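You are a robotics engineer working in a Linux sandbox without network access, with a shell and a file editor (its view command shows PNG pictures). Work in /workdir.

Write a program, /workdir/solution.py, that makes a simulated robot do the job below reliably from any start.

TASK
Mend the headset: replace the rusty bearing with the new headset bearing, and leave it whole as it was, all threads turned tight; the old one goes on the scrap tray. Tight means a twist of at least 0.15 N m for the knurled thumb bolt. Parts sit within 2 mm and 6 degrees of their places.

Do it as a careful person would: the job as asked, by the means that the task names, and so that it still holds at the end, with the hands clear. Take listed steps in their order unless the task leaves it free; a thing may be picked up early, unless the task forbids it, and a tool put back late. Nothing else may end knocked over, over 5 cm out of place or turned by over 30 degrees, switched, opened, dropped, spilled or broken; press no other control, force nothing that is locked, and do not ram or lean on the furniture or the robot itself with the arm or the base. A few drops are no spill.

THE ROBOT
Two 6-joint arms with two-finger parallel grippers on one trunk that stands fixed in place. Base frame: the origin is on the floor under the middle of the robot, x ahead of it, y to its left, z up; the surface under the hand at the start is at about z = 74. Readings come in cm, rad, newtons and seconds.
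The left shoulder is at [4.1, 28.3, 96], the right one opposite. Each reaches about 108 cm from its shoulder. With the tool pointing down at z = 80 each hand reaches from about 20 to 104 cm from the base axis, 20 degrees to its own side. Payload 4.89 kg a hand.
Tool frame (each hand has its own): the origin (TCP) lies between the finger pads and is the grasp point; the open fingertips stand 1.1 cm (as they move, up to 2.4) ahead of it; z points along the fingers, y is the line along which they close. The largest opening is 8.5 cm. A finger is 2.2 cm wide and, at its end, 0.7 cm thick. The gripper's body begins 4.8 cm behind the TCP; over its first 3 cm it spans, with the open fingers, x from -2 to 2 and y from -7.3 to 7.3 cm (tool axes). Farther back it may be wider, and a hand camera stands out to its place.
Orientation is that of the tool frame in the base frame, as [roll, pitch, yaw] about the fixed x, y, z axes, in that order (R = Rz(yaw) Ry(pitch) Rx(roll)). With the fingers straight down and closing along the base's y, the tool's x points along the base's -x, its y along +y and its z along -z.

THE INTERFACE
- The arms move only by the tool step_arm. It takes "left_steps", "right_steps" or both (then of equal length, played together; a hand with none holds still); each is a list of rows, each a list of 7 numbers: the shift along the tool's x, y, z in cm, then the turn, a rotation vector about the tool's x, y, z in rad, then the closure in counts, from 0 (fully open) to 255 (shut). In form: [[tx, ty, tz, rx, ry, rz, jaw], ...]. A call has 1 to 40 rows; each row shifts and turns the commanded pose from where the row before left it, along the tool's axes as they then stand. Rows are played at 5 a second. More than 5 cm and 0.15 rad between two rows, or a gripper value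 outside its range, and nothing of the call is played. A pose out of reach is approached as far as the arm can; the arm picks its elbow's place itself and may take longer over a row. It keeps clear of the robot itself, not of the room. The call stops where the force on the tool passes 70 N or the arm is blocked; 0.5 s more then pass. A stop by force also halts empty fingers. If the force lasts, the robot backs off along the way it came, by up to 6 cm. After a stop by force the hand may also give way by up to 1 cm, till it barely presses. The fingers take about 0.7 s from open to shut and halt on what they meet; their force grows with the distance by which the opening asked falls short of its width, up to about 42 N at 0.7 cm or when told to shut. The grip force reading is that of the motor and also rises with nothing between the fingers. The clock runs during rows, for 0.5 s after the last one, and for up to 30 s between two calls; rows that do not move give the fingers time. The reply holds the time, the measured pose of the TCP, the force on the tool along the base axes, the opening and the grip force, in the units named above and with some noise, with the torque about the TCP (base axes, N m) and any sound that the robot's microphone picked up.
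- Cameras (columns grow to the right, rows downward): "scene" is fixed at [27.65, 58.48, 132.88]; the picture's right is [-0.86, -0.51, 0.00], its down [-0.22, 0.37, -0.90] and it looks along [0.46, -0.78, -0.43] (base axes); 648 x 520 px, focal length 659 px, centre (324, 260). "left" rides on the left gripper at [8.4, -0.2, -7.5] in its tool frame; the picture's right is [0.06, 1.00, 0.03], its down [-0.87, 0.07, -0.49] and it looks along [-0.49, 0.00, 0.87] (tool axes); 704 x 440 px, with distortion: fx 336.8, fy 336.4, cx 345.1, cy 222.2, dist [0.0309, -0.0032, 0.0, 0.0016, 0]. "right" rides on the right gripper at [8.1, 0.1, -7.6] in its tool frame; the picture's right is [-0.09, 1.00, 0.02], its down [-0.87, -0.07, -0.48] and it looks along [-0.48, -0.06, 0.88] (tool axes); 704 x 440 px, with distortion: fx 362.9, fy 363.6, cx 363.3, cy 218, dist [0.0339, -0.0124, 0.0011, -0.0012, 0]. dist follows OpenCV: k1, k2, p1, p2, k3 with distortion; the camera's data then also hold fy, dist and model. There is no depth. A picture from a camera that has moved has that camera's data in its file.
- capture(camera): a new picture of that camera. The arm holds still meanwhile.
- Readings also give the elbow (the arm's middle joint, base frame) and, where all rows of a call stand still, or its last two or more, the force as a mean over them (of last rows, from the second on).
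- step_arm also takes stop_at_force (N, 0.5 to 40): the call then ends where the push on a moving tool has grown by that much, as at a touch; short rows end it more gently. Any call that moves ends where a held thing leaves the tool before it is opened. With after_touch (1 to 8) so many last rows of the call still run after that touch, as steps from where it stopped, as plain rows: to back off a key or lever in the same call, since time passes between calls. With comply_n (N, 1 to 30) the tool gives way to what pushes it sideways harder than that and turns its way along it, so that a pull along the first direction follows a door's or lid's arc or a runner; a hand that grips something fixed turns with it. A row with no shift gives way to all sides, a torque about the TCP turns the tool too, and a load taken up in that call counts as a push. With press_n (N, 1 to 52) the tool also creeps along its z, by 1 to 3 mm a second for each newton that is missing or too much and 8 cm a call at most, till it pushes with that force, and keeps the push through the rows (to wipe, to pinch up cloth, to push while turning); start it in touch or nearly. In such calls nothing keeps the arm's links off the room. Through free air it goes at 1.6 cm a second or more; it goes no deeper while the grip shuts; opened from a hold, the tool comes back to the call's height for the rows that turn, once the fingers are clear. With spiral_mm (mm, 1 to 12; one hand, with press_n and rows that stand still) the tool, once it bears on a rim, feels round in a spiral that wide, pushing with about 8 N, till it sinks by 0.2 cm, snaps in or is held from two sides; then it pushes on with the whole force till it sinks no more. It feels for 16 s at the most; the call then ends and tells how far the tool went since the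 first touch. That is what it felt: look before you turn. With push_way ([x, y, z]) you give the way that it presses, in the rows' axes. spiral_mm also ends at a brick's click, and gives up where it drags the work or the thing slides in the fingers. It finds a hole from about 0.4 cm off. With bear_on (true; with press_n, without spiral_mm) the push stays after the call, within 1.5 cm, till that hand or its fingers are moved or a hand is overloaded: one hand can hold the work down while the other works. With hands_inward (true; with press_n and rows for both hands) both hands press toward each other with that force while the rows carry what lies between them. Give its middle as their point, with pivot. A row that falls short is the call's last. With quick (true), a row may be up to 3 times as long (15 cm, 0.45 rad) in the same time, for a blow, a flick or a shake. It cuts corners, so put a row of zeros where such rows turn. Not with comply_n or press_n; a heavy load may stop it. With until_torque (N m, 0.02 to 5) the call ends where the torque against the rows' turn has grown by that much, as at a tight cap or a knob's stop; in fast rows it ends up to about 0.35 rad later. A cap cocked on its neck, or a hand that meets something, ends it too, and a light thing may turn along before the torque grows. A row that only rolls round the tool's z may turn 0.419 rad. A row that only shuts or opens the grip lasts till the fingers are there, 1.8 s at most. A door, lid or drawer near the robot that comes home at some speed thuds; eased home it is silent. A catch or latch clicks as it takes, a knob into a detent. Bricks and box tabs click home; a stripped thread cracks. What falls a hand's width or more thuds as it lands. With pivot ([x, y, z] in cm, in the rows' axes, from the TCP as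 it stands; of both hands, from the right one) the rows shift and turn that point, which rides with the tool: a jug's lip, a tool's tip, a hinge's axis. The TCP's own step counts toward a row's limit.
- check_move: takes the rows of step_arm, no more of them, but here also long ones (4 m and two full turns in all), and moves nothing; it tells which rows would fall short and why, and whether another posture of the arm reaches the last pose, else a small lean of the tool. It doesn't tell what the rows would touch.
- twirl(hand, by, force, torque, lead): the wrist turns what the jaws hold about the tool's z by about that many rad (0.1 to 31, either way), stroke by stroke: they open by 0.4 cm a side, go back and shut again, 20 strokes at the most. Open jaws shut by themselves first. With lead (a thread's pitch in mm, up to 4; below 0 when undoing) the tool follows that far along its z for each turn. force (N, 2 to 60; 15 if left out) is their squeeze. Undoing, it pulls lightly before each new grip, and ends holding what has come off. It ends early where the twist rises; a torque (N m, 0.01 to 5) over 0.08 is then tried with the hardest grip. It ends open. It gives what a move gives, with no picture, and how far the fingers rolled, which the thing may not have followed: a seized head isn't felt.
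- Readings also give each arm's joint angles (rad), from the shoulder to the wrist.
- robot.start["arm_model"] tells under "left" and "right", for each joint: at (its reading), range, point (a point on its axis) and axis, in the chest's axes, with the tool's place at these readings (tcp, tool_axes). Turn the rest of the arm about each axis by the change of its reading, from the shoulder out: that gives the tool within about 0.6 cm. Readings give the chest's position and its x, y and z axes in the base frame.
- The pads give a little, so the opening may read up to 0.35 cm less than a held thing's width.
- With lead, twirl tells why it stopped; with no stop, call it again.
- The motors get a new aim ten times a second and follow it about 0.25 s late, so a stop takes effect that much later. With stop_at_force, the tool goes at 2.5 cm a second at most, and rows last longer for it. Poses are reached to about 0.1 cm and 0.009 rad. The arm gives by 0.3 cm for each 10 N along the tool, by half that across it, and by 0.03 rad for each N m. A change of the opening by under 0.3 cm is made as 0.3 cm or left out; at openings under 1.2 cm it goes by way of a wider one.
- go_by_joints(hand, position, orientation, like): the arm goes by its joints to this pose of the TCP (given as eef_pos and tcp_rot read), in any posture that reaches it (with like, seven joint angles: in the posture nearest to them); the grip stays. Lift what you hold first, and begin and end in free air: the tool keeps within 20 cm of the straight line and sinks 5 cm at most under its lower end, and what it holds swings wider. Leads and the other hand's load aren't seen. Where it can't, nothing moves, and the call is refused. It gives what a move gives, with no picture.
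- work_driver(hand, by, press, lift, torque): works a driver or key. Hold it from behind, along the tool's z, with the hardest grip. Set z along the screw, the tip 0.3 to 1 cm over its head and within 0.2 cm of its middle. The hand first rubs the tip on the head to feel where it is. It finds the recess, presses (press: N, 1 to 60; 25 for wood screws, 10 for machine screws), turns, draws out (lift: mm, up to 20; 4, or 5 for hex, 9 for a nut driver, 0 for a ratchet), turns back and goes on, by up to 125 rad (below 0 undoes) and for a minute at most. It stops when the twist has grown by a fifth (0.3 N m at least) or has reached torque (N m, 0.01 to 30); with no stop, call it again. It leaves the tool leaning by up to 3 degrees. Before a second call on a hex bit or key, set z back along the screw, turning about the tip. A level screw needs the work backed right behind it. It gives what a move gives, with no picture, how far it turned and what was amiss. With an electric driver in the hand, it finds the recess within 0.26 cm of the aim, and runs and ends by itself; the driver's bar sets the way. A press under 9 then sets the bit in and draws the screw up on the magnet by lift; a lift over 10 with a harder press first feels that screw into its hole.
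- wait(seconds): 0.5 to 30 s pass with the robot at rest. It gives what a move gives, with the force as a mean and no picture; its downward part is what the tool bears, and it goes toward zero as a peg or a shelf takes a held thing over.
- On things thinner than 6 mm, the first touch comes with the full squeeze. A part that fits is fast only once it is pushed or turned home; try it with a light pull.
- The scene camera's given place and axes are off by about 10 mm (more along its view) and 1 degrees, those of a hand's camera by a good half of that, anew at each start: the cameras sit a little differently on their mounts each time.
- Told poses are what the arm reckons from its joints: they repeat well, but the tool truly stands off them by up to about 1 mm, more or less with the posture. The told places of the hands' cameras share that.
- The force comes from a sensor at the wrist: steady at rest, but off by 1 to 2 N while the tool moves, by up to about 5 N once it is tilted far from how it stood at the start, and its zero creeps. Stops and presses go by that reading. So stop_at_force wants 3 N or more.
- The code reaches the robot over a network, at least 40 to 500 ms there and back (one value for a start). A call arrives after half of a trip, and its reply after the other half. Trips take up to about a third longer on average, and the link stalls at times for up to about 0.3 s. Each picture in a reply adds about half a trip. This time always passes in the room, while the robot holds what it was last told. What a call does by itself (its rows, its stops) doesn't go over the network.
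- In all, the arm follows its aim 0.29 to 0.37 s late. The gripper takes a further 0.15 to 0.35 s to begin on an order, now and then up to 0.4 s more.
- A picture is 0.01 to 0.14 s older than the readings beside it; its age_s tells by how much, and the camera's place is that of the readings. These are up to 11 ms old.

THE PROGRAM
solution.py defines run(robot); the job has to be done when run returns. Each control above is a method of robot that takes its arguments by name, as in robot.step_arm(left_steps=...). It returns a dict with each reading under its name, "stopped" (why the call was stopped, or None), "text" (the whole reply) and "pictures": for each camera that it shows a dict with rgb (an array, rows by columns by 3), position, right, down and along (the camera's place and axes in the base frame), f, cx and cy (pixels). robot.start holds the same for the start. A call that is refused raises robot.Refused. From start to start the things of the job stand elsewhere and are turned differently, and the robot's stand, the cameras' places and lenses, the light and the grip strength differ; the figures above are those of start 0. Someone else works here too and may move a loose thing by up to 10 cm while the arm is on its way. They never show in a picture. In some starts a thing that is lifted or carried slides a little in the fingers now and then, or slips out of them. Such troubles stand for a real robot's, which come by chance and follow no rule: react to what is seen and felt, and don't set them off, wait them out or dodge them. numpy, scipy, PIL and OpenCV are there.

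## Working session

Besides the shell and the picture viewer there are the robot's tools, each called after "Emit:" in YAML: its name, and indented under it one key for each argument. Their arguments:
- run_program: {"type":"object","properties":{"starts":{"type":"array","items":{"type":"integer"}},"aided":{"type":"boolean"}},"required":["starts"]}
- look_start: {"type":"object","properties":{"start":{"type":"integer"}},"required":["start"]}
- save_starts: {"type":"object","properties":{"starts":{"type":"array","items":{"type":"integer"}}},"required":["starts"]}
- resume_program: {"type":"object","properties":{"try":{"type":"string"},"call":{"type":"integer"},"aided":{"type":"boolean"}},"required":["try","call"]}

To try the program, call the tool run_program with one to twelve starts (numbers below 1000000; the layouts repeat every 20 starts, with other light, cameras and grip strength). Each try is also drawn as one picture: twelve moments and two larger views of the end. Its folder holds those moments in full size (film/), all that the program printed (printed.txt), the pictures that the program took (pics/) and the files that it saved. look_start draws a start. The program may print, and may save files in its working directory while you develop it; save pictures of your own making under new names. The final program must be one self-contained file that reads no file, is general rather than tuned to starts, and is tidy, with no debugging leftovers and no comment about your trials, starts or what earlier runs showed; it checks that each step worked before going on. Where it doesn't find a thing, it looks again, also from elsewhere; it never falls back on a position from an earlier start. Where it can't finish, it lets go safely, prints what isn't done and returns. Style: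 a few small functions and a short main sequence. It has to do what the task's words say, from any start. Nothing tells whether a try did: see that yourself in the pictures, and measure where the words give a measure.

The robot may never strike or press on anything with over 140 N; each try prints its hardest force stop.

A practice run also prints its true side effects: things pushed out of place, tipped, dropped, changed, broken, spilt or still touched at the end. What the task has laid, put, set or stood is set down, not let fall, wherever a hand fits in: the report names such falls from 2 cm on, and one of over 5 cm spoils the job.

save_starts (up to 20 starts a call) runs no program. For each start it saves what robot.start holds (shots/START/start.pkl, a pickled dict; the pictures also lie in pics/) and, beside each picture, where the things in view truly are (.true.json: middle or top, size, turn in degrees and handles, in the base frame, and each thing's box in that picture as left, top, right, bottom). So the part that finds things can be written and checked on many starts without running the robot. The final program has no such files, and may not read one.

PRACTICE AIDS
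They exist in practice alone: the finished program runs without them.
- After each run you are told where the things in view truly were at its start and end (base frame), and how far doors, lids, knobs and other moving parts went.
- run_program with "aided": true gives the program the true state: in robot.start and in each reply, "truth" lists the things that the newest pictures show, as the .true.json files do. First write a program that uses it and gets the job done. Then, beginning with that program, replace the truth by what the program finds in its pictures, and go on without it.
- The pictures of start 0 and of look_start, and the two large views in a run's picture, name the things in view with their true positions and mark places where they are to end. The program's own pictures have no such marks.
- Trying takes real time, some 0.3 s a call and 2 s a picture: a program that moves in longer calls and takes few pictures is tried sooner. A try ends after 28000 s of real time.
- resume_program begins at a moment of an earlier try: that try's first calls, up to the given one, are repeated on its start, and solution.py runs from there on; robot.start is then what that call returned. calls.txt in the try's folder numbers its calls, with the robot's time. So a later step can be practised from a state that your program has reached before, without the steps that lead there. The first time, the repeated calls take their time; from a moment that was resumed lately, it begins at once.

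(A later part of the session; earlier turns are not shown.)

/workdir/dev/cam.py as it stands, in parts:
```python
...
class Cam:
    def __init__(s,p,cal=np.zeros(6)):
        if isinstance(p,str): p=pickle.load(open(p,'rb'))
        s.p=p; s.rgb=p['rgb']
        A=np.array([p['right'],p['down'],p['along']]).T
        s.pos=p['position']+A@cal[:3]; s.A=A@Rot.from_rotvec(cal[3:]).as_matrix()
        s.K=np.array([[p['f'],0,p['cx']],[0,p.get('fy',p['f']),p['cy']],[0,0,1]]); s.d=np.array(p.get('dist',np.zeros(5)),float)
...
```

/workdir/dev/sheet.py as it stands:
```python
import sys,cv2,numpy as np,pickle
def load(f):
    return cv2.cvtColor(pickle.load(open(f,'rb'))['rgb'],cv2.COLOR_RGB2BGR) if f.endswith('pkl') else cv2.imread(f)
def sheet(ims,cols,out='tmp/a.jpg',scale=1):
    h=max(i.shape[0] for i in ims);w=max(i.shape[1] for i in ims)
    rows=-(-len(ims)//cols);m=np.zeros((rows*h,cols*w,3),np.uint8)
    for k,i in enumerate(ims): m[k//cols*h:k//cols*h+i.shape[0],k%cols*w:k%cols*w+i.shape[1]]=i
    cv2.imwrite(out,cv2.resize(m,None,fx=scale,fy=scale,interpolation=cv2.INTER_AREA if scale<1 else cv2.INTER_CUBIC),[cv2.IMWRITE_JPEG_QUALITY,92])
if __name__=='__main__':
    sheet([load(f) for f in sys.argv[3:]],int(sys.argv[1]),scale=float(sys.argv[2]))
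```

Emit:
run_program:
  starts: [21,22,24,27,30,31,32,34,35,37,38,39]
  aided: true

```text
start 21: the program ran to its end; ended at 53 s after 36 calls; force stops 0; side effects: none; picture: runs/006_start21/film.png
truly, at the start (base frame, cm): headset bearing middle [74.0, -9.9, 76.7], turned 89.0 degrees; head tube middle [52.5, -21.7, 84.7], turned -77.0 degrees; bearing cover middle [52.8, -23.3, 89.7], turned -77.0 degrees; headset spacer middle [52.8, -23.3, 90.7], turned -77.0 degrees; handlebar stem middle [53.3, -25.4, 93.3], turned -77.0 degrees; top cap middle [52.8, -23.3, 95.3], turned -77.0 degrees; knurled thumb bolt middle [52.8, -23.3, 95.4], turned -77.0 degrees; scrap tray middle [95.2, -7.1, 75.6], turned -178.0 degrees
truly, at the end (base frame, cm): headset bearing middle [74.0, -9.9, 76.7], turned 89.0 degrees; head tube middle [52.5, -21.7, 84.7], turned -77.0 degrees; bearing cover middle [52.8, -23.3, 89.7], turned -77.0 degrees; headset spacer middle [52.8, -23.3, 90.7], turned -77.0 degrees; handlebar stem middle [53.3, -25.4, 93.3], turned -77.0 degrees; top cap middle [52.8, -23.3, 95.3], turned -77.0 degrees; knurled thumb bolt middle [52.8, -23.3, 95.4], turned -77.0 degrees; scrap tray middle [95.2, -7.1, 75.6], turned -178.0 degrees; fork stand middle [52.8, -23.3, 85.3], turned -77.0 degrees; headset board middle [50.9, -25.0, 76.4], turned -94.0 degrees
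[ 52.8 -23.3  97.4] {'right': np.float64(97.38999999999999), 'left': np.float64(97.41999999999999)}

start 22: the program ran to its end; ended at 44 s after 36 calls; force stops 0; side effects: none; picture: runs/006_start22/film.png
truly, at the start (base frame, cm): headset bearing middle [80.9, 5.5, 75.8], turned 95.0 degrees; head tube middle [64.5, -8.1, 83.8], turned -91.0 degrees; bearing cover middle [64.5, -9.8, 88.8], turned -91.0 degrees; headset spacer middle [64.5, -9.8, 89.8], turned -91.0 degrees; handlebar stem middle [64.5, -12.0, 92.4], turned -91.0 degrees; top cap middle [64.5, -9.8, 94.4], turned -91.0 degrees; knurled thumb bolt middle [64.5, -9.8, 94.5], turned -91.0 degrees; scrap tray middle [96.4, 9.8, 74.7], turned -161.0 degrees; fork stand middle [64.5, -9.8, 84.4], turned -91.0 degrees; headset board middle [60.8, -8.7, 75.5], turned -84.0 degrees
truly, at the end (base frame, cm): headset bearing middle [80.9, 5.5, 75.8], turned 95.0 degrees; head tube middle [64.5, -8.1, 83.8], turned -91.0 degrees; bearing cover middle [64.5, -9.8, 88.8], turned -91.0 degrees; headset spacer middle [64.5, -9.8, 89.8], turned -91.0 degrees; handlebar stem middle [64.5, -12.0, 92.4], turned -91.0 degrees; top cap middle [64.5, -9.8, 94.4], turned -91.0 degrees; knurled thumb bolt middle [64.5, -9.8, 94.5], turned -91.0 degrees; scrap tray middle [96.4, 9.8, 74.7], turned -161.0 degrees; fork stand middle [64.5, -9.8, 84.4], turned -91.0 degrees; headset board middle [60.8, -8.7, 75.5], turned -84.0 degrees; headset leaflet middle [98.2, -33.0, 86.7], turned -70.0 degrees
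[64.5 -9.8 96.5] {'right': np.float64(96.44), 'left': np.float64(96.41999999999999)}

start 24: the program ran to its end; ended at 51 s after 36 calls; force stops 0; side effects: none; picture: runs/006_start24/film.png
truly, at the start (base frame, cm): headset bearing middle [72.0, 3.9, 76.8], turned 88.0 degrees; head tube middle [51.2, -9.0, 84.9], turned -109.0 degrees; bearing cover middle [50.7, -10.6, 89.8], turned -109.0 degrees; headset spacer middle [50.7, -10.6, 90.9], turned -109.0 degrees; handlebar stem middle [50.0, -12.6, 93.5], turned -109.0 degrees; top cap middle [50.7, -10.6, 95.4], turned -109.0 degrees; knurled thumb bolt middle [50.7, -10.6, 95.6], turned -109.0 degrees; scrap tray middle [85.4, 4.8, 75.7], turned -132.0 degrees; fork stand middle [50.7, -10.6, 85.4], turned -109.0 degrees
truly, at the end (base frame, cm): headset bearing middle [72.0, 3.9, 76.8], turned 88.0 degrees; head tube middle [51.2, -9.0, 84.9], turned -109.0 degrees; bearing cover middle [50.7, -10.6, 89.8], turned -109.0 degrees; headset spacer middle [50.7, -10.6, 90.9], turned -109.0 degrees; handlebar stem middle [50.0, -12.6, 93.5], turned -109.0 degrees; top cap middle [50.7, -10.6, 95.4], turned -109.0 degrees; knurled thumb bolt middle [50.7, -10.6, 95.6], turned -109.0 degrees; scrap tray middle [85.4, 4.8, 75.7], turned -132.0 degrees; fork stand middle [50.7, -10.6, 85.4], turned -109.0 degrees; headset board middle [49.5, -8.0, 76.5], turned -96.0 degrees; yellow cycling jersey middle [56.0, -66.5, 77.9], its own corners (two of the hem, then the upper outer ends) [[58.3, -72.6, 74.6], [53.7, -67.4, 74.6], [57.4, -55.9, 74.6], [60.0, -64.2, 74.5]], the middle of its top edge [58.2, -65.0, 82.1], 17% lying open
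[ 50.7 -10.6  97.6] {'right': np.float64(97.52), 'left': np.float64(97.53999999999999)}

start 27: the program ran to its end; ended at 64 s after 36 calls; force stops 0; side effects: none; picture: runs/006_start27/film.png
truly, at the start (base frame, cm): headset bearing middle [76.4, -1.6, 77.3], turned 90.0 degrees; head tube middle [58.9, -8.6, 85.4], turned -64.0 degrees; bearing cover middle [59.6, -10.1, 90.4], turned -64.0 degrees; headset spacer middle [59.6, -10.1, 91.4], turned -64.0 degrees; handlebar stem middle [60.6, -12.1, 94.0], turned -64.0 degrees; top cap middle [59.6, -10.1, 96.0], turned -64.0 degrees; knurled thumb bolt middle [59.6, -10.1, 96.1], turned -64.0 degrees; scrap tray middle [91.0, 6.6, 76.3], turned -42.0 degrees; fork stand middle [59.6, -10.1, 86.0], turned -64.0 degrees; headset board middle [56.8, -13.3, 77.1], turned -79.0 degrees
truly, at the end (base frame, cm): headset bearing middle [76.4, -1.6, 77.3], turned 90.0 degrees; head tube middle [58.9, -8.6, 85.4], turned -64.0 degrees; scrap tray middle [91.0, 6.6, 76.3], turned -42.0 degrees; fork stand middle [59.6, -10.1, 86.0], turned -64.0 degrees; headset board middle [56.8, -13.3, 77.1], turned -79.0 degrees; headset leaflet middle [93.9, -39.0, 88.2], turned -93.0 degrees
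[ 59.6 -10.1  98.1] {'right': np.float64(98.00999999999999), 'left': np.float64(98.07)}

start 30: the program ran to its end; ended at 54 s after 36 calls; force stops 0; side effects: none; picture: runs/006_start30/film.png
truly, at the start (base frame, cm): headset bearing middle [87.7, 0.6, 76.5], turned 88.0 degrees; head tube middle [69.6, -9.2, 84.6], turned -74.0 degrees; bearing cover middle [70.0, -10.8, 89.5], turned -74.0 degrees; headset spacer middle [70.0, -10.8, 90.6], turned -74.0 degrees; handlebar stem middle [70.6, -12.8, 93.2], turned -74.0 degrees; top cap middle [70.0, -10.8, 95.1], turned -74.0 degrees; knurled thumb bolt middle [70.0, -10.8, 95.3], turned -74.0 degrees; scrap tray middle [98.4, 9.7, 75.4], turned 92.0 degrees
truly, at the end (base frame, cm): headset bearing middle [87.7, 0.6, 76.5], turned 88.0 degrees; head tube middle [69.6, -9.2, 84.6], turned -74.0 degrees; scrap tray middle [98.4, 9.7, 75.4], turned 92.0 degrees; fork stand middle [70.0, -10.8, 85.1], turned -74.0 degrees; headset board middle [66.7, -12.7, 76.2], turned -89.0 degrees; headset leaflet middle [98.2, -29.5, 87.4], turned -97.0 degrees
[ 70.  -10.8  97.3] {'right': np.float64(97.17999999999999), 'left': np.float64(97.19)}

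start 31: the program ran to its end; ended at 43 s after 36 calls; force stops 0; side effects: none; picture: runs/006_start31/film.png
truly, at the start (base frame, cm): headset bearing middle [82.1, 10.8, 76.8], turned 97.0 degrees; head tube middle [65.0, -6.8, 84.9], turned -66.0 degrees; bearing cover middle [65.7, -8.3, 89.8], turned -66.0 degrees; headset spacer middle [65.7, -8.3, 90.9], turned -66.0 degrees; handlebar stem middle [66.6, -10.3, 93.5], turned -66.0 degrees; top cap middle [65.7, -8.3, 95.4], turned -66.0 degrees; knurled thumb bolt middle [65.7, -8.3, 95.6], turned -66.0 degrees; scrap tray middle [91.3, 11.8, 75.7], turned 116.0 degrees
truly, at the end (base frame, cm): headset bearing middle [82.1, 10.8, 76.8], turned 97.0 degrees; head tube middle [65.0, -6.8, 84.9], turned -66.0 degrees; bearing cover middle [65.7, -8.3, 89.8], turned -66.0 degrees; headset spacer middle [65.7, -8.3, 90.9], turned -66.0 degrees; handlebar stem middle [66.6, -10.3, 93.5], turned -66.0 degrees; top cap middle [65.7, -8.3, 95.4], turned -66.0 degrees; knurled thumb bolt middle [65.7, -8.3, 95.6], turned -66.0 degrees; scrap tray middle [91.3, 11.8, 75.7], turned 116.0 degrees; fork stand middle [65.7, -8.3, 85.4], turned -66.0 degrees; headset board middle [62.3, -6.0, 76.5], turned -84.0 degrees
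[65.7 -8.3 97.6] {'right': np.float64(97.53999999999999), 'left': np.float64(97.5)}

start 32: the program ran to its end; ended at 55 s after 36 calls; force stops 0; side effects: none; picture: runs/006_start32/film.png
truly, at the start (base frame, cm): headset bearing middle [74.3, 8.4, 76.3], turned 94.0 degrees; head tube middle [55.6, -4.2, 84.4], turned -93.0 degrees; bearing cover middle [55.5, -5.9, 89.3], turned -93.0 degrees; headset spacer middle [55.5, -5.9, 90.3], turned -93.0 degrees; handlebar stem middle [55.4, -8.0, 92.9], turned -93.0 degrees; top cap middle [55.5, -5.9, 94.9], turned -93.0 degrees; knurled thumb bolt middle [55.5, -5.9, 95.0], turned -93.0 degrees; scrap tray middle [77.7, -1.5, 75.2], turned -88.0 degrees; fork stand middle [55.5, -5.9, 84.9], turned -93.0 degrees
truly, at the end (base frame, cm): headset bearing middle [74.3, 8.4, 76.3], turned 94.0 degrees; head tube middle [55.6, -4.2, 84.4], turned -93.0 degrees; handlebar stem middle [55.4, -8.0, 92.9], turned -93.0 degrees; scrap tray middle [77.7, -1.5, 75.2], turned -88.0 degrees; fork stand middle [55.5, -5.9, 84.9], turned -93.0 degrees; headset board middle [54.6, -6.8, 76.0], turned -87.0 degrees; headset leaflet middle [84.4, -30.0, 87.2], turned -84.0 degrees; yellow cycling jersey middle [65.5, -63.3, 77.4], its own corners (two of the hem, then the upper outer ends) [[68.3, -69.1, 74.0], [63.3, -64.4, 74.0], [65.8, -52.6, 74.0], [69.2, -60.6, 74.0]], the middle of its top edge [67.5, -61.5, 81.6], 17% lying open
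[55.5 -5.9 97. ] {'right': np.float64(97.00999999999999), 'left': np.float64(97.02999999999999)}

start 34: the program ran to its end; ended at 61 s after 36 calls; force stops 0; side effects: none; picture: runs/006_start34/film.png
truly, at the start (base frame, cm): headset bearing middle [74.4, -12.6, 77.2], turned 85.0 degrees; head tube middle [54.4, -22.6, 85.3], turned -104.0 degrees; bearing cover middle [54.0, -24.2, 90.2], turned -104.0 degrees; headset spacer middle [54.0, -24.2, 91.3], turned -104.0 degrees; handlebar stem middle [53.5, -26.3, 93.9], turned -104.0 degrees; top cap middle [54.0, -24.2, 95.8], turned -104.0 degrees; knurled thumb bolt middle [54.0, -24.2, 96.0], turned -104.0 degrees; scrap tray middle [89.5, -9.0, 76.2], turned 28.0 degrees; fork stand middle [54.0, -24.2, 85.9], turned -104.0 degrees
truly, at the end (base frame, cm): headset bearing middle [74.4, -12.6, 77.2], turned 85.0 degrees; head tube middle [54.4, -22.6, 85.3], turned -104.0 degrees; bearing cover middle [54.0, -24.2, 90.2], turned -104.0 degrees; handlebar stem middle [53.5, -26.3, 93.9], turned -104.0 degrees; top cap middle [54.0, -24.2, 95.8], turned -104.0 degrees; knurled thumb bolt middle [54.0, -24.2, 96.0], turned -104.0 degrees; scrap tray middle [89.5, -9.0, 76.2], turned 28.0 degrees; fork stand middle [54.0, -24.2, 85.9], turned -104.0 degrees; headset board middle [52.8, -23.2, 77.0], turned -95.0 degrees; headset leaflet middle [82.6, -54.1, 88.1], turned -94.0 degrees
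[ 54.  -24.2  98. ] {'right': np.float64(97.94), 'left': np.float64(97.89999999999999)}

start 35: the program ran to its end; ended at 45 s after 36 calls; force stops 0; side effects: none; picture: runs/006_start35/film.png
truly, at the start (base frame, cm): headset bearing middle [77.3, 13.1, 76.4], turned 94.0 degrees; head tube middle [61.8, 1.9, 84.5], turned -84.0 degrees; bearing cover middle [61.9, 0.2, 89.4], turned -84.0 degrees; headset spacer middle [61.9, 0.2, 90.4], turned -84.0 degrees; handlebar stem middle [62.1, -1.9, 93.0], turned -84.0 degrees; top cap middle [61.9, 0.2, 95.0], turned -84.0 degrees; knurled thumb bolt middle [61.9, 0.2, 95.1], turned -84.0 degrees; scrap tray middle [92.8, 16.3, 75.3], turned 171.0 degrees; fork stand middle [61.9, 0.2, 85.0], turned -84.0 degrees; headset board middle [57.8, -2.7, 76.1], turned -74.0 degrees
truly, at the end (base frame, cm): headset bearing middle [77.3, 13.1, 76.4], turned 94.0 degrees; head tube middle [61.8, 1.9, 84.5], turned -84.0 degrees; knurled thumb bolt middle [61.9, 0.2, 95.1], turned -84.0 degrees; scrap tray middle [92.8, 16.3, 75.3], turned 171.0 degrees; fork stand middle [61.9, 0.2, 85.0], turned -84.0 degrees; headset board middle [57.8, -2.7, 76.1], turned -74.0 degrees; headset leaflet middle [93.2, -21.2, 87.3], turned -94.0 degrees; yellow cycling jersey middle [69.1, -58.7, 77.5], its own corners (two of the hem, then the upper outer ends) [[72.1, -64.4, 74.1], [67.0, -59.8, 74.1], [69.4, -48.0, 74.1], [72.9, -55.9, 74.1]], the middle of its top edge [71.2, -56.9, 81.7], 17% lying open
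[61.9  0.2 97.1] {'right': np.float64(97.11999999999999), 'left': np.float64(97.13999999999999)}

start 37: the program ran to its end; ended at 49 s after 36 calls; force stops 0; side effects: none; picture: runs/006_start37/film.png
truly, at the start (base frame, cm): headset bearing middle [71.9, 4.2, 75.6], turned 93.0 degrees; head tube middle [53.2, -8.2, 83.7], turned -71.0 degrees; bearing cover middle [53.7, -9.8, 88.6], turned -71.0 degrees; headset spacer middle [53.7, -9.8, 89.7], turned -71.0 degrees; handlebar stem middle [54.4, -11.8, 92.3], turned -71.0 degrees; top cap middle [53.8, -9.8, 94.2], turned -71.0 degrees; knurled thumb bolt middle [53.7, -9.8, 94.4], turned -71.0 degrees; scrap tray middle [84.2, 13.1, 74.5], turned -171.0 degrees
truly, at the end (base frame, cm): headset bearing middle [71.9, 4.2, 75.6], turned 93.0 degrees; head tube middle [53.2, -8.2, 83.7], turned -71.0 degrees; bearing cover middle [53.7, -9.8, 88.6], turned -71.0 degrees; headset spacer middle [53.7, -9.8, 89.7], turned -71.0 degrees; handlebar stem middle [54.4, -11.8, 92.3], turned -71.0 degrees; top cap middle [53.8, -9.8, 94.2], turned -71.0 degrees; knurled thumb bolt middle [53.7, -9.8, 94.4], turned -71.0 degrees; scrap tray middle [84.2, 13.1, 74.5], turned -171.0 degrees; fork stand middle [53.7, -9.8, 84.2], turned -71.0 degrees; headset board middle [51.5, -10.9, 75.3], turned -88.0 degrees; headset leaflet middle [85.3, -34.9, 86.5], turned -76.0 degrees; yellow cycling jersey middle [61.4, -67.2, 76.7], its own corners (two of the hem, then the upper outer ends) [[64.2, -73.1, 73.4], [59.2, -68.3, 73.4], [62.1, -56.6, 73.4], [65.3, -64.6, 73.3]], the middle of its top edge [63.5, -65.5, 80.9], 17% lying open
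[53.7 -9.8 96.4] {'right': np.float64(96.28999999999999), 'left': np.float64(96.32)}

start 38: the program ran to its end; ended at 53 s after 36 calls; force stops 0; side effects: none; picture: runs/006_start38/film.png
truly, at the start (base frame, cm): headset bearing middle [79.2, 7.6, 75.6], turned 85.0 degrees; head tube middle [59.0, -4.3, 83.7], turned -88.0 degrees; bearing cover middle [59.0, -6.0, 88.6], turned -88.0 degrees; headset spacer middle [59.0, -6.0, 89.6], turned -88.0 degrees; handlebar stem middle [59.1, -8.1, 92.2], turned -88.0 degrees; top cap middle [59.0, -6.0, 94.2], turned -88.0 degrees; knurled thumb bolt middle [59.0, -6.0, 94.3], turned -88.0 degrees; scrap tray middle [76.8, 24.6, 74.5], turned -95.0 degrees; fork stand middle [59.0, -6.0, 84.2], turned -88.0 degrees
truly, at the end (base frame, cm): headset bearing middle [79.2, 7.6, 75.6], turned 85.0 degrees; head tube middle [59.0, -4.3, 83.7], turned -88.0 degrees; bearing cover middle [59.0, -6.0, 88.6], turned -88.0 degrees; headset spacer middle [59.0, -6.0, 89.6], turned -88.0 degrees; handlebar stem middle [59.1, -8.1, 92.2], turned -88.0 degrees; top cap middle [59.0, -6.0, 94.2], turned -88.0 degrees; knurled thumb bolt middle [59.0, -6.0, 94.3], turned -88.0 degrees; scrap tray middle [76.8, 24.6, 74.5], turned -95.0 degrees; fork stand middle [59.0, -6.0, 84.2], turned -88.0 degrees; headset board middle [55.8, -4.7, 75.3], turned -90.0 degrees; yellow cycling jersey middle [66.2, -63.4, 76.7], its own corners (two of the hem, then the upper outer ends) [[68.7, -69.4, 73.4], [63.9, -64.4, 73.3], [67.2, -52.9, 73.4], [70.1, -61.0, 73.3]], the middle of its top edge [68.3, -61.9, 80.9], 17% lying open; headset leaflet middle [97.3, -33.6, 86.5], turned -84.0 degrees
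[59.  -6.  96.3] {'right': np.float64(96.25), 'left': np.float64(96.22)}

start 39: the program ran to its end; ended at 46 s after 36 calls; force stops 0; side effects: none; picture: runs/006_start39/film.png
truly, at the start (base frame, cm): headset bearing middle [69.8, -14.2, 77.0], turned 84.0 degrees; head tube middle [50.6, -20.1, 85.1], turned -87.0 degrees; bearing cover middle [50.7, -21.7, 90.0], turned -87.0 degrees; headset spacer middle [50.7, -21.7, 91.1], turned -87.0 degrees; handlebar stem middle [50.8, -23.9, 93.7], turned -87.0 degrees; top cap middle [50.7, -21.7, 95.6], turned -87.0 degrees; knurled thumb bolt middle [50.7, -21.7, 95.8], turned -87.0 degrees; scrap tray middle [86.7, -8.0, 75.9], turned 117.0 degrees; fork stand middle [50.7, -21.7, 85.6], turned -87.0 degrees; headset board middle [47.8, -23.5, 76.7], turned -100.0 degrees; headset leaflet middle [80.6, -47.6, 87.9], turned -95.0 degrees
truly, at the end (base frame, cm): headset bearing middle [69.8, -14.2, 77.0], turned 84.0 degrees; head tube middle [50.6, -20.1, 85.1], turned -87.0 degrees; bearing cover middle [50.7, -21.7, 90.0], turned -87.0 degrees; headset spacer middle [50.7, -21.7, 91.1], turned -87.0 degrees; handlebar stem middle [50.8, -23.9, 93.7], turned -87.0 degrees; top cap middle [50.7, -21.8, 95.6], turned -87.0 degrees; knurled thumb bolt middle [50.7, -21.7, 95.8], turned -87.0 degrees; scrap tray middle [86.7, -8.0, 75.9], turned 117.0 degrees; fork stand middle [50.7, -21.7, 85.6], turned -87.0 degrees; headset board middle [47.8, -23.5, 76.7], turned -100.0 degrees; headset leaflet middle [80.6, -47.6, 87.9], turned -95.0 degrees
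[ 50.7 -21.7  97.8] {'right': np.float64(97.69999999999999), 'left': np.float64(97.71)}
```

```bash
cd /workdir; ls runs; python3 dev/sheet.py 4 0.62 $(for d in $(ls -d runs/* | tail -12 | sed -n '1p;2p;4p;5p;7p;8p;10p;11p'); do echo $d/R_over.pkl $d/L_over.pkl; done)
```

```text
002_start0
003_start0
004_start0
005_start0
006_start21
006_start22
006_start24
006_start27
006_start30
006_start31
006_start32
006_start34
006_start35
006_start37
006_start38
006_start39
```

View /workdir/tmp/a.jpg

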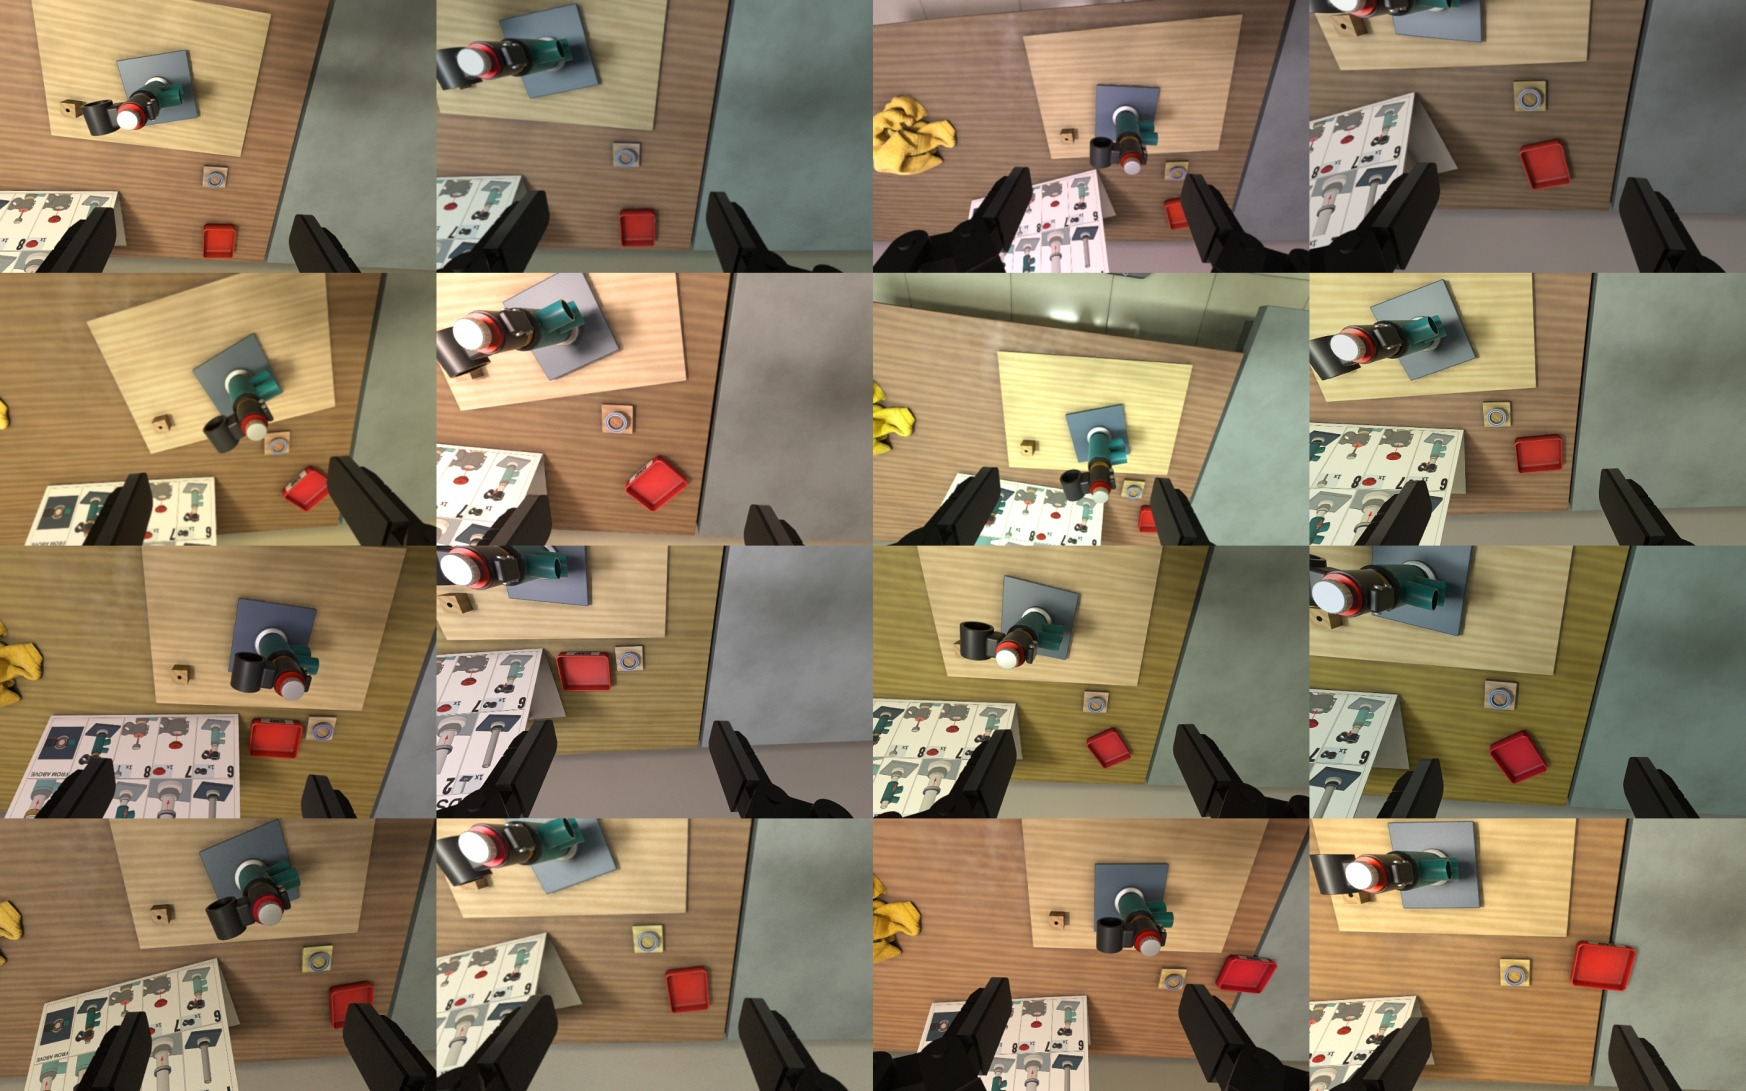

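```bash
cd /workdir; cat > dev/p0_head.py <<'EOF'
"""Mend the headset: strip the fork, swap the rusty bearing for the new one and build it up again.

The right hand takes the stack off and puts it back; the left hand, leaning so that the steerer
passes its palm, changes the bearing. Lengths are in cm and angles in degrees. The pose of a thing
is [x, y, z, yaw] of the middle of its foot.
"""
from dataclasses import dataclass

import cv2
import numpy as np
from scipy.ndimage import map_coordinates
from scipy.optimize import least_squares
from scipy.spatial import ConvexHull
from scipy.spatial.transform import Rotation


EOF
cat > dev/p1_shapes.py <<'EOF'
# ---------------------------------------------------------------- what the things look like

def red(rgb):
    return (rgb[..., 0] - rgb[..., 1]) / (rgb.sum(-1) + 30)


def teal(rgb):
    return -red(rgb)


def blue(rgb):
    return (rgb[..., 2] - rgb[..., 0]) / (rgb.sum(-1) + 30)


def gold(rgb):
    return -blue(rgb)


def pale(rgb):
    return np.log(rgb[..., 1] + 25) / 3


def dark(rgb):
    return -np.log(rgb.max(-1) + 25) / 3


def lathe(*profile):
    """Points of a round solid about the z axis, from (radius, height) pairs."""
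    a = np.linspace(0, 2 * np.pi, 48, endpoint=False)
    return np.vstack([np.c_[r * np.cos(a), r * np.sin(a), np.full(48, z)] for r, z in profile])


def pipe(radius, start, end):
    way = np.subtract(end, start)
    turn = Rotation.align_vectors([way], [[0, 0, 1]])[0]
    return turn.apply(lathe((radius, 0), (radius, np.linalg.norm(way)))) + start


def box(xs, ys, zs):
    return np.array([[x, y, z] for x in xs for y in ys for z in zs], float)


@dataclass(eq=False)
class Shape:
    """A thing as the camera sees it: convex solids of one tint, with the rims of a hole through them."""
    name: str
    tint: object
    solids: list
    rims: tuple = ()
    period: int = 0  # the turn after which it looks the same; 0 for round things

    @property
    def height(self):
        return max(solid[:, 2].max() for solid in self.solids)


def bore(radius, *heights):
    return tuple(lathe((radius, z)) for z in heights)


BOARD = Shape('board', pale, [box((-22, 22), (-15.5, 15.5), [0])], period=180)
PLATE = Shape('fork stand', blue, [box((-7, 7), (-7, 7), (0.2, 1.2))], period=90)
HOLDER = Shape('bolt holder', dark, [lathe((0.37, 0))])
TRAY = Shape('scrap tray', red, [box((-5.4, 5.4), (-4.4, 4.4), (0.3, 2.6))], period=180)
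BEARING = Shape('new bearing', blue, [lathe((1.9, 0.7))], bore(1.65, 0.7))
CAP = Shape('top cap', red, [lathe((1.73, 0.6), (1.73, 1.1))])
SPACER = Shape('spacer', gold, [lathe((1.8, 0), (1.8, 1.2))], bore(1.48, 0.05, 1.15))
COVER = Shape('bearing cover', dark, [lathe((2.35, 0), (2.35, 0.35), (1.85, 0.9))], bore(1.48, 0.05, 0.9))
STEM = Shape('stem', dark, [lathe((1.93, 0), (1.93, 4)), pipe(1.95, [5, -2, 2], [5, 2, 2]),
                            box((0, 4), (-1.25, 1.25), (0.6, 3.4)), box((-2.7, 0), (-0.9, 0.9), (0.4, 3.6))],
             bore(1.48, 0.05, 3.95), 360)
TUBE = Shape('head tube', teal, [lathe((2.4, 0), (2.4, 9)), pipe(1.27, [0, 0, 7.2], [-5.6, 0, 7.2]),
                                 pipe(1.55, [-1, 0, 3.6], [-5.1, 0, 2.1])], period=360)


EOF
cat > dev/p2_vision.py <<'EOF'
# ---------------------------------------------------------------- seeing

def spin(yaw):
    return Rotation.from_euler('z', yaw, degrees=True).as_matrix()


def placed(points, pose):
    return np.asarray(points) @ spin(pose[3]).T + pose[:3]


class View:
    """A picture with its camera, whose told place is corrected by fix (a shift and a turn)."""

    def __init__(self, picture, fix):
        self.picture = picture
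        axes = np.array([picture['right'], picture['down'], picture['along']]).T
        self.place = picture['position'] + axes @ fix[:3]
        self.axes = axes @ Rotation.from_rotvec(fix[3:], degrees=True).as_matrix()

    def project(self, points):
        p = self.picture
        q = (points - self.place) @ self.axes
        x, y = np.moveaxis(np.clip(q[..., :2] / np.maximum(q[..., 2:], 0.1), -1.5, 1.5), -1, 0)
        k1, k2, p1, p2, k3 = p.get('dist', np.zeros(5))
        r = x * x + y * y
        radial = 1 + r * (k1 + r * (k2 + r * k3))
        u = x * radial + 2 * p1 * x * y + p2 * (r + 2 * x * x)
        v = y * radial + 2 * p2 * x * y + p1 * (r + 2 * y * y)
        return np.stack([u * p['f'] + p['cx'], v * p.get('fy', p['f']) + p['cy']], -1)

    def shows(self, pixels):
        return np.all((pixels > 1) & (pixels < np.array(self.picture['rgb'].shape[1::-1]) - 2), -1)

    def colours(self, pixels):
        at = [pixels[..., 1], pixels[..., 0]]
        return np.stack([map_coordinates(self.picture['rgb'][..., c], at, float, 1, 'nearest')
                         for c in range(3)], -1)

    def cast(self, points, z):
        """Where the lines of sight through the points meet the level z."""
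        rays = points - self.place
        return self.place[:2] + rays[:, :2] * (z - self.place[2]) / rays[:, 2:]


def scan(view, shape, guess, reach, cell):
    """The pose, up to reach from the guess, where the shape's tint stands out best from its surroundings."""
    z = guess[2] + shape.height / 2
    half = int((max(np.linalg.norm(s, axis=1).max() for s in shape.solids) * 1.3 + 1) / cell)
    steps = np.arange(-half - int(reach / cell), half + int(reach / cell) + 1) * cell
    x, y = np.meshgrid(guess[0] + steps, guess[1] + steps)
    pixels = view.project(np.dstack([x, y, np.full_like(x, z)]))
    shown = view.shows(pixels).astype(float)
    tint = shape.tint(view.colours(pixels)) * shown

    def mask(points, yaw):
        flat = (view.cast(placed(points, np.r_[guess[:3], yaw]), z) - guess[:2]) / cell + half
        corners = cv2.convexHull(np.round(flat * 8).astype(np.int32))
        return cv2.fillConvexPoly(np.zeros((2 * half + 1,) * 2, np.uint8), corners, 1, shift=3)

    def mean(area):
        total, share = (cv2.filter2D(a, -1, area / area.sum())[half:-half, half:-half] for a in (tint, shown))
        return np.where(share > 0.5, total / np.maximum(share, 0.5), np.nan)

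    found = []
    for yaw in guess[3] + np.arange(-shape.period / 2, shape.period / 2 + 1, 5):
        body = np.max([mask(solid, yaw) for solid in shape.solids], 0)
        if shape.rims:
            body = body * (1 - np.min([mask(rim, yaw) for rim in shape.rims], 0))
        score = np.nan_to_num(mean(body) - mean(cv2.dilate(body, np.ones((9, 9))) - body))
        row, col = np.add(np.unravel_index(score.argmax(), score.shape), half)
        found.append((score.max(), x[row, col], y[row, col], guess[2], yaw))
    return np.array(max(found)[1:])


def outline(view, shape, pose):
    """Points of the shape that form its outline in the picture, and the outward normals there."""
    bodies = [*shape.solids, *shape.rims]
    hulls = [ConvexHull(view.project(placed(body, pose)), qhull_options='QJ') for body in bodies]
    points, normals = [], []
    for index, (body, hull) in enumerate(zip(bodies, hulls)):
        for (a, b), line in zip(hull.simplices, hull.equations):
            count = int(min(np.linalg.norm(hull.points[a] - hull.points[b]) / 6, 30)) + 1
            points += [body[a] + (body[b] - body[a]) * (k + 0.5) / count for k in range(count)]
            normals += [line[:2] if index < len(shape.solids) else -line[:2]] * count
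    points, normals = np.array(points), np.array(normals)
    beyond = view.project(placed(points, pose)) + 2.5 * normals
    inside = np.array([(beyond @ h.equations[:, :2].T + h.equations[:, 2]).max(1) < 0 for h in hulls])
    free = ~inside[:len(shape.solids)].any(0)
    if shape.rims:
        free |= inside[len(shape.solids):].all(0)
    keep = free & view.shows(beyond)
    return points[keep], normals[keep]


def edges(view, shape, pose, reach):
    """Match the outline with the places, up to reach pixels across it, where the shape's tint falls off."""
    points, normals = outline(view, shape, pose)
    pixels = view.project(placed(points, pose))
    steps = np.arange(-reach - 2, reach + 2.1, 0.25)
    rgb = view.colours(pixels[:, None] + normals[:, None] * steps[:, None])
    fall = shape.tint(rgb[:, :-16]) - shape.tint(rgb[:, 16:])
    slope = np.linalg.norm(rgb[:, 4:-12] - rgb[:, 12:-4], axis=-1)
    steps = steps[8:-8]
    best = (fall * np.sqrt(slope) * (1 - 0.4 * (steps / reach) ** 2)).argmax(1)
    weight = (abs(steps - steps[best, None]) <= 1.5) * slope ** 4 + 1e-9
    shift = weight @ steps / weight.sum(1)
    clear = fall[np.arange(len(best)), best] > 0.035
    return points[clear], normals[clear], (pixels + normals * shift[:, None])[clear], len(points)


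def misfit(view, match, pose):
    points, normals, pixels, _ = match
    return ((view.project(placed(points, pose)) - pixels) * normals).sum(1)


def refine(view, shape, pose):
    """Fit place and yaw to the picture; also gives the share of the outline that then agrees with it."""
    free = np.eye(4)[[0, 1, 3] if shape.period else [0, 1]]
    for reach in (10, 6, 3, 3):
        match = edges(view, shape, pose, reach)
        step = least_squares(lambda d: np.r_[misfit(view, match, pose + d @ free), 0.02 * d],
                             np.zeros(len(free)), loss='cauchy', f_scale=reach / 4).x
        pose = pose + step @ free
    return pose, (abs(misfit(view, match, pose)) < 1.5).sum() / max(match[3], 30)


EOF
cat > dev/vis.py <<'EOF'
import pickle,glob,sys
exec(''.join(open('/workdir/dev/'+f).read() for f in ('p0_head.py','p1_shapes.py','p2_vision.py')))
from sheet import sheet
np.set_printoptions(precision=2,suppress=True,linewidth=170)
Z=np.zeros(6)
def P(f): return pickle.load(open(f,'rb'))
def draw(view,items,crop=None,k=3,label=''):
    im=cv2.resize(view.picture['rgb'][...,::-1],None,fx=k,fy=k,interpolation=cv2.INTER_CUBIC)
    for s,p in items:
        pts,_=outline(view,s,p); uv=view.project(placed(pts,p))
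        for u in uv: cv2.circle(im,tuple(np.round((u+.5)*k-.5).astype(int)),1,(0,255,0),-1)
    if crop:
        c=((uv.min(0)+uv.max(0))/2*k) if len(uv) else np.array([350,220])*k; im=cv2.getRectSubPix(im,(int(crop*k),int(crop*k)),tuple(map(float,c)))
    cv2.putText(im,label,(3,14),0,.5,(0,255,255),1)
    return im
EOF
cat > tmp/t.py <<'EOF'
import sys; sys.path.insert(0,'dev')
from vis import *
import json,time
D={}
for i in range(20):
    T={t['name']:t for c in ['scene','left','right'] for t in json.load(open(f'shots/{i}/pics/000_{c}.true.json'))['things']}
    for n,t in T.items(): D.setdefault(n,[]).append(np.array(t['foot_top_z'])-T['scrap tray']['foot_top_z'][0]-1.2)
for n in D: print(n,np.mean(D[n],0))
ims=[]
for d in sorted(glob.glob('runs/006*')):
    T,o=P(d+'/info.pkl'); b=T['knurled thumb bolt']; t0=time.time()
    v=View(P(d+'/R_over.pkl'),Z)
    p=scan(v,PLATE,np.array([60,-12,75.2,-90]),25,.3); p,q=refine(v,PLATE,p)
    B=o['right']-21.9
    bd=scan(v,BOARD,np.r_[p[:2],B,-90],8,.5); bd,qb=refine(v,BOARD,bd)
    v2=View(P(d+'/R_block.pkl'),Z)
    h=scan(v2,HOLDER,np.r_[placed([16,8,3],bd),0],2,.08); h,qh=refine(v2,HOLDER,h)
    v3=View(P(d+'/L_over.pkl'),Z)
    t=scan(v3,TRAY,np.r_[p[:2]+[30,15],B-1.2,0],25,.3); t,qt=refine(v3,TRAY,t)
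    n=scan(v3,BEARING,np.r_[p[:2]+[19,14],B+.8,0],15,.08); n,qn=refine(v3,BEARING,n)
    print(d[-2:],p[:2]-b['centre'][:2],round(p[3]-b['yaw'],1),round(q,2),'board',bd,round(qb,2),'hole',(h[:3]-bd[:3])@spin(bd[3]),round(qh,2),'tray',t[:2]-T['scrap tray']['centre'][:2],round(qt,2),'new',n[:2]-T['headset bearing']['centre'][:2],round(qn,2),round(time.time()-t0,1))
EOF
python3 tmp/t.py
```

```text
Traceback (most recent call last):
  File "/workdir/tmp/t.py", line 7, in <module>
    for n,t in T.items(): D.setdefault(n,[]).append(np.array(t['foot_top_z'])-T['scrap tray']['foot_top_z'][0]-1.2)
                                                             ~^^^^^^^^^^^^^^
KeyError: 'foot_top_z'
```

```bash
cd /workdir; sed -i "s/    for n,t in T.items(): D.setdefault/    for n,t in T.items():\n      if 'foot_top_z' in t: D.setdefault/" tmp/t.py; python3 tmp/t.py
```

```text
headset bearing [0.81 1.51]
head tube [ 4.75 13.75]
bearing cover [13.74 14.65]
headset spacer [14.64 15.84]
handlebar stem [15.81 19.85]
top cap [19.24 20.34]
knurled thumb bolt [17.93 21.94]
scrap tray [-1.2  1.4]
fork stand [-0.  19.6]
headset board [-1.2  3. ]
headset leaflet [-1.2 25.3]
21 [0.24 0.35] -0.6 0.8 board [ 51.06 -24.36  75.49 -94.29] 1.0 hole [16.38  7.67  3.  ] 0.92 tray [-0.37 -0.35] 0.88 new [-0.35 -0.29] 0.57 0.9
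22 [0.31 0.03] 0.8 0.5 board [  56.51   -8.45   74.54 -103.77] 0.14 hole [17.73  8.01  3.  ] 0.0 tray [-0.68  0.45] 0.53 new [-0.49  0.66] 0.52 0.9
24 [-0.54  0.33] -0.0 0.46 board [57.05 -2.79 75.62 -6.24] 0.34 hole [14.23  5.79  3.  ] 0.0 tray [-0.72  0.59] 0.7 new [-0.75  0.62] 0.58 0.9
27 [0.82 0.39] -0.4 0.65 board [ 51.56 -17.94  76.11 -54.44] 0.13 hole [16.71  7.33  3.  ] 1.0 tray [ 0.48 -0.16] 0.72 new [ 0.01 -0.32] 0.53 0.9
30 [ 0.61 -0.19] 0.1 0.85 board [ 67.42 -12.64  75.28 -88.95] 0.52 hole [16.02  7.69  3.  ] 1.0 tray [-0.31 -0.49] 0.91 new [-0.44 -0.37] 0.65 0.9
31 [-0.65  0.39] 0.4 0.94 board [ 61.45  -5.73  75.64 -83.06] 0.91 hole [16.82  8.41  3.  ] 1.0 tray [-0.1   0.16] 0.96 new [-0.29  0.19] 0.61 0.8
32 [ 0.13 -0.6 ] -0.1 0.65 board [ 59.55 -13.72  75.11   2.45] 0.43 hole [13.92  6.09  3.  ] 0.0 tray [ 0.01 -0.03] 0.63 new [-0.03  0.04] 0.68 0.9
34 [1.04 0.37] -0.1 0.81 board [  48.3   -17.9    76.04 -122.97] 0.14 hole [17.25  6.81  3.  ] 0.0 tray [ 1.11 -0.07] 0.96 new [0.87 0.16] 0.62 0.8
35 [ 0.2  -0.23] -0.3 0.73 board [ 57.95  -3.15  75.22 -74.24] 0.83 hole [15.34  8.37  3.  ] 1.0 tray [-0.24  0.33] 0.9 new [-0.39  0.17] 0.53 0.9
37 [-2.11 -0.8 ] 1.4 0.39 board [ 45.78 -19.73  74.39 -45.88] 0.12 hole [16.42  6.36  3.  ] 0.19 tray [ 0.01 -0.46] 0.94 new [-0.16 -0.4 ] 0.59 0.9
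38 [-0.02  0.03] -0.0 0.53 board [ 50.73 -12.12  74.35 -54.65] 0.09 hole [16.22  6.24  3.  ] 0.44 tray [-0.3  -0.61] 0.48 new [-0.4  0.2] 0.51 0.9
39 [-0.54  3.34] 0.2 0.35 board [ 47.39 -23.82  75.8  -99.95] 0.8 hole [15.89  8.55  3.  ] 0.65 tray [0.63 0.06] 0.82 new [0.53 0.18] 0.59 0.9
```

```bash
cd /workdir; python3 - <<'EOF'
s=open('dev/p2_vision.py').read()
s=s.replace("""        score = np.nan_to_num(mean(body) - mean(cv2.dilate(body, np.ones((9, 9))) - body))
""","""        score = np.nan_to_num(mean(body - cv2.erode(body, band)) - mean(cv2.dilate(body, band) - body))
""").replace("""    found = []
    for yaw""","""    found, band = [], cv2.getStructuringElement(cv2.MORPH_ELLIPSE, (9, 9))
    for yaw""")
s=s.replace('''    def shows(self, pixels):
        return np.all((pixels > 1) & (pixels < np.array(self.picture['rgb'].shape[1::-1]) - 2), -1)
''','''    def shows(self, pixels):
        """Which pixels lie in the picture and off the hand's own fingers."""
        clear = np.ones(self.picture['rgb'].shape[:2], np.uint8)
        for solid in self.picture['fingers']:
            cv2.fillConvexPoly(clear, cv2.convexHull(self.project(solid).astype(np.int32)), 0)
        return map_coordinates(clear, [pixels[..., 1], pixels[..., 0]], order=0) > 0
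''')
open('dev/p2_vision.py','w').write(s)
s=open('dev/p1_shapes.py').read()
s=s.replace('''@dataclass(eq=False)
class Shape''','''def fingertip(gap):
    """How far the fingertips stand ahead of the TCP at this opening."""
    return np.interp(gap, [0, 1.5, 2.5, 3.5, 4.7, 5.85, 7.2, 8.5], [2.43, 2.46, 2.41, 2.33, 2.18, 1.96, 1.6, 1.11])


def finger_solids(gap):
    """The pads and links of both fingers in the tool's axes, with a little to spare."""
    y, z = gap / 2 - 0.1, fingertip(gap) + 0.15
    pad = np.vstack([box((-1.25, 1.25), (y, y + 1), [z]), box((-1.25, 1.25), (y, y + 1.8), [z - 4])])
    links = np.vstack([box((-1.6, 1.6), (y, y + 3), [z - 3.6]), box((-2, 2), (y, 7.5), [-5])])
    return [solid * [1, side, 1] for solid in (pad, links) for side in (-1, 1)]


@dataclass(eq=False)
class Shape''')
open('dev/p1_shapes.py','w').write(s)
s=open('dev/vis.py').read()
s=s.replace("def P(f): return pickle.load(open(f,'rb'))","""def P(f,gap=8.5):
    p=pickle.load(open(f,'rb'))
    if isinstance(p,dict) and 'rot' in p and 'fingers' not in p: p['fingers']=[Rotation.from_euler('xyz',p['rot']).apply(s)+p['tcp'] for s in finger_solids(gap)]
    return p""")
open('dev/vis.py','w').write(s)
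EOF
python3 tmp/t.py | tail -12
```

```text
21 [0.24 0.35] -0.6 0.84 board [ 51.06 -24.36  75.49 -94.29] 1.0 hole [16.38  7.67  3.  ] 0.92 tray [-0.37 -0.35] 0.88 new [-0.35 -0.29] 0.57 0.9
22 [0.31 0.03] 0.8 0.5 board [ 61.36  -9.47  74.54 -83.15] 0.49 hole [15.46  7.75  3.  ] 1.0 tray [-0.68  0.45] 0.53 new [-0.49  0.66] 0.52 0.9
24 [-0.54  0.33] -0.0 0.45 board [ 48.17  -8.36  75.62 -96.06] 0.74 hole [16.59  9.38  3.  ] 1.0 tray [-0.72  0.59] 0.7 new [-0.75  0.62] 0.58 0.9
27 [0.82 0.39] -0.5 0.65 board [ 57.42 -12.92  76.11 -79.06] 0.91 hole [15.96  6.93  3.  ] 1.0 tray [ 0.48 -0.15] 0.72 new [ 0.01 -0.32] 0.53 0.9
30 [ 0.61 -0.19] 0.1 0.85 board [ 67.42 -12.64  75.28 -88.94] 0.52 hole [16.02  7.68  3.  ] 1.0 tray [-0.31 -0.49] 0.91 new [-0.44 -0.37] 0.65 0.9
31 [-0.64  0.38] 0.4 0.92 board [ 61.45  -5.73  75.64 -83.06] 0.91 hole [16.82  8.41  3.  ] 1.0 tray [-0.1   0.16] 0.96 new [-0.29  0.19] 0.61 0.9
32 [ 0.13 -0.6 ] -0.1 0.65 board [ 54.52  -7.47  75.11 -87.01] 0.8 hole [15.03  8.33  3.  ] 1.0 tray [ 0.02 -0.02] 0.65 new [-0.03  0.04] 0.68 0.9
34 [1.04 0.37] -0.1 0.81 board [ 47.52 -15.84  76.04  -5.02] 0.73 hole [14.18  5.83  3.  ] 0.0 tray [ 1.11 -0.07] 0.96 new [0.87 0.16] 0.62 0.9
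35 [ 0.2  -0.23] -0.3 0.73 board [ 57.95  -3.15  75.22 -74.24] 0.83 hole [15.34  8.37  3.  ] 1.0 tray [-0.24  0.33] 0.9 new [-0.39  0.17] 0.53 0.9
37 [ 0.13 -0.1 ] -0.1 0.61 board [ 51.48 -10.94  74.39 -87.96] 0.73 hole [16.04  7.9   3.  ] 1.0 tray [ 0.01 -0.46] 0.94 new [-0.16 -0.4 ] 0.59 0.9
38 [-0.02  0.03] -0.0 0.53 board [ 55.64  -4.48  74.35 -90.02] 0.58 hole [16.55  8.21  3.  ] 1.0 tray [-0.42 -0.6 ] 0.44 new [-0.4  0.2] 0.51 0.9
39 [-0.32 -0.6 ] 0.3 0.62 board [ 47.39 -23.82  75.8  -99.95] 0.8 hole [15.89  8.55  3.  ] 0.65 tray [0.62 0.06] 0.82 new [0.53 0.18] 0.59 0.9
```

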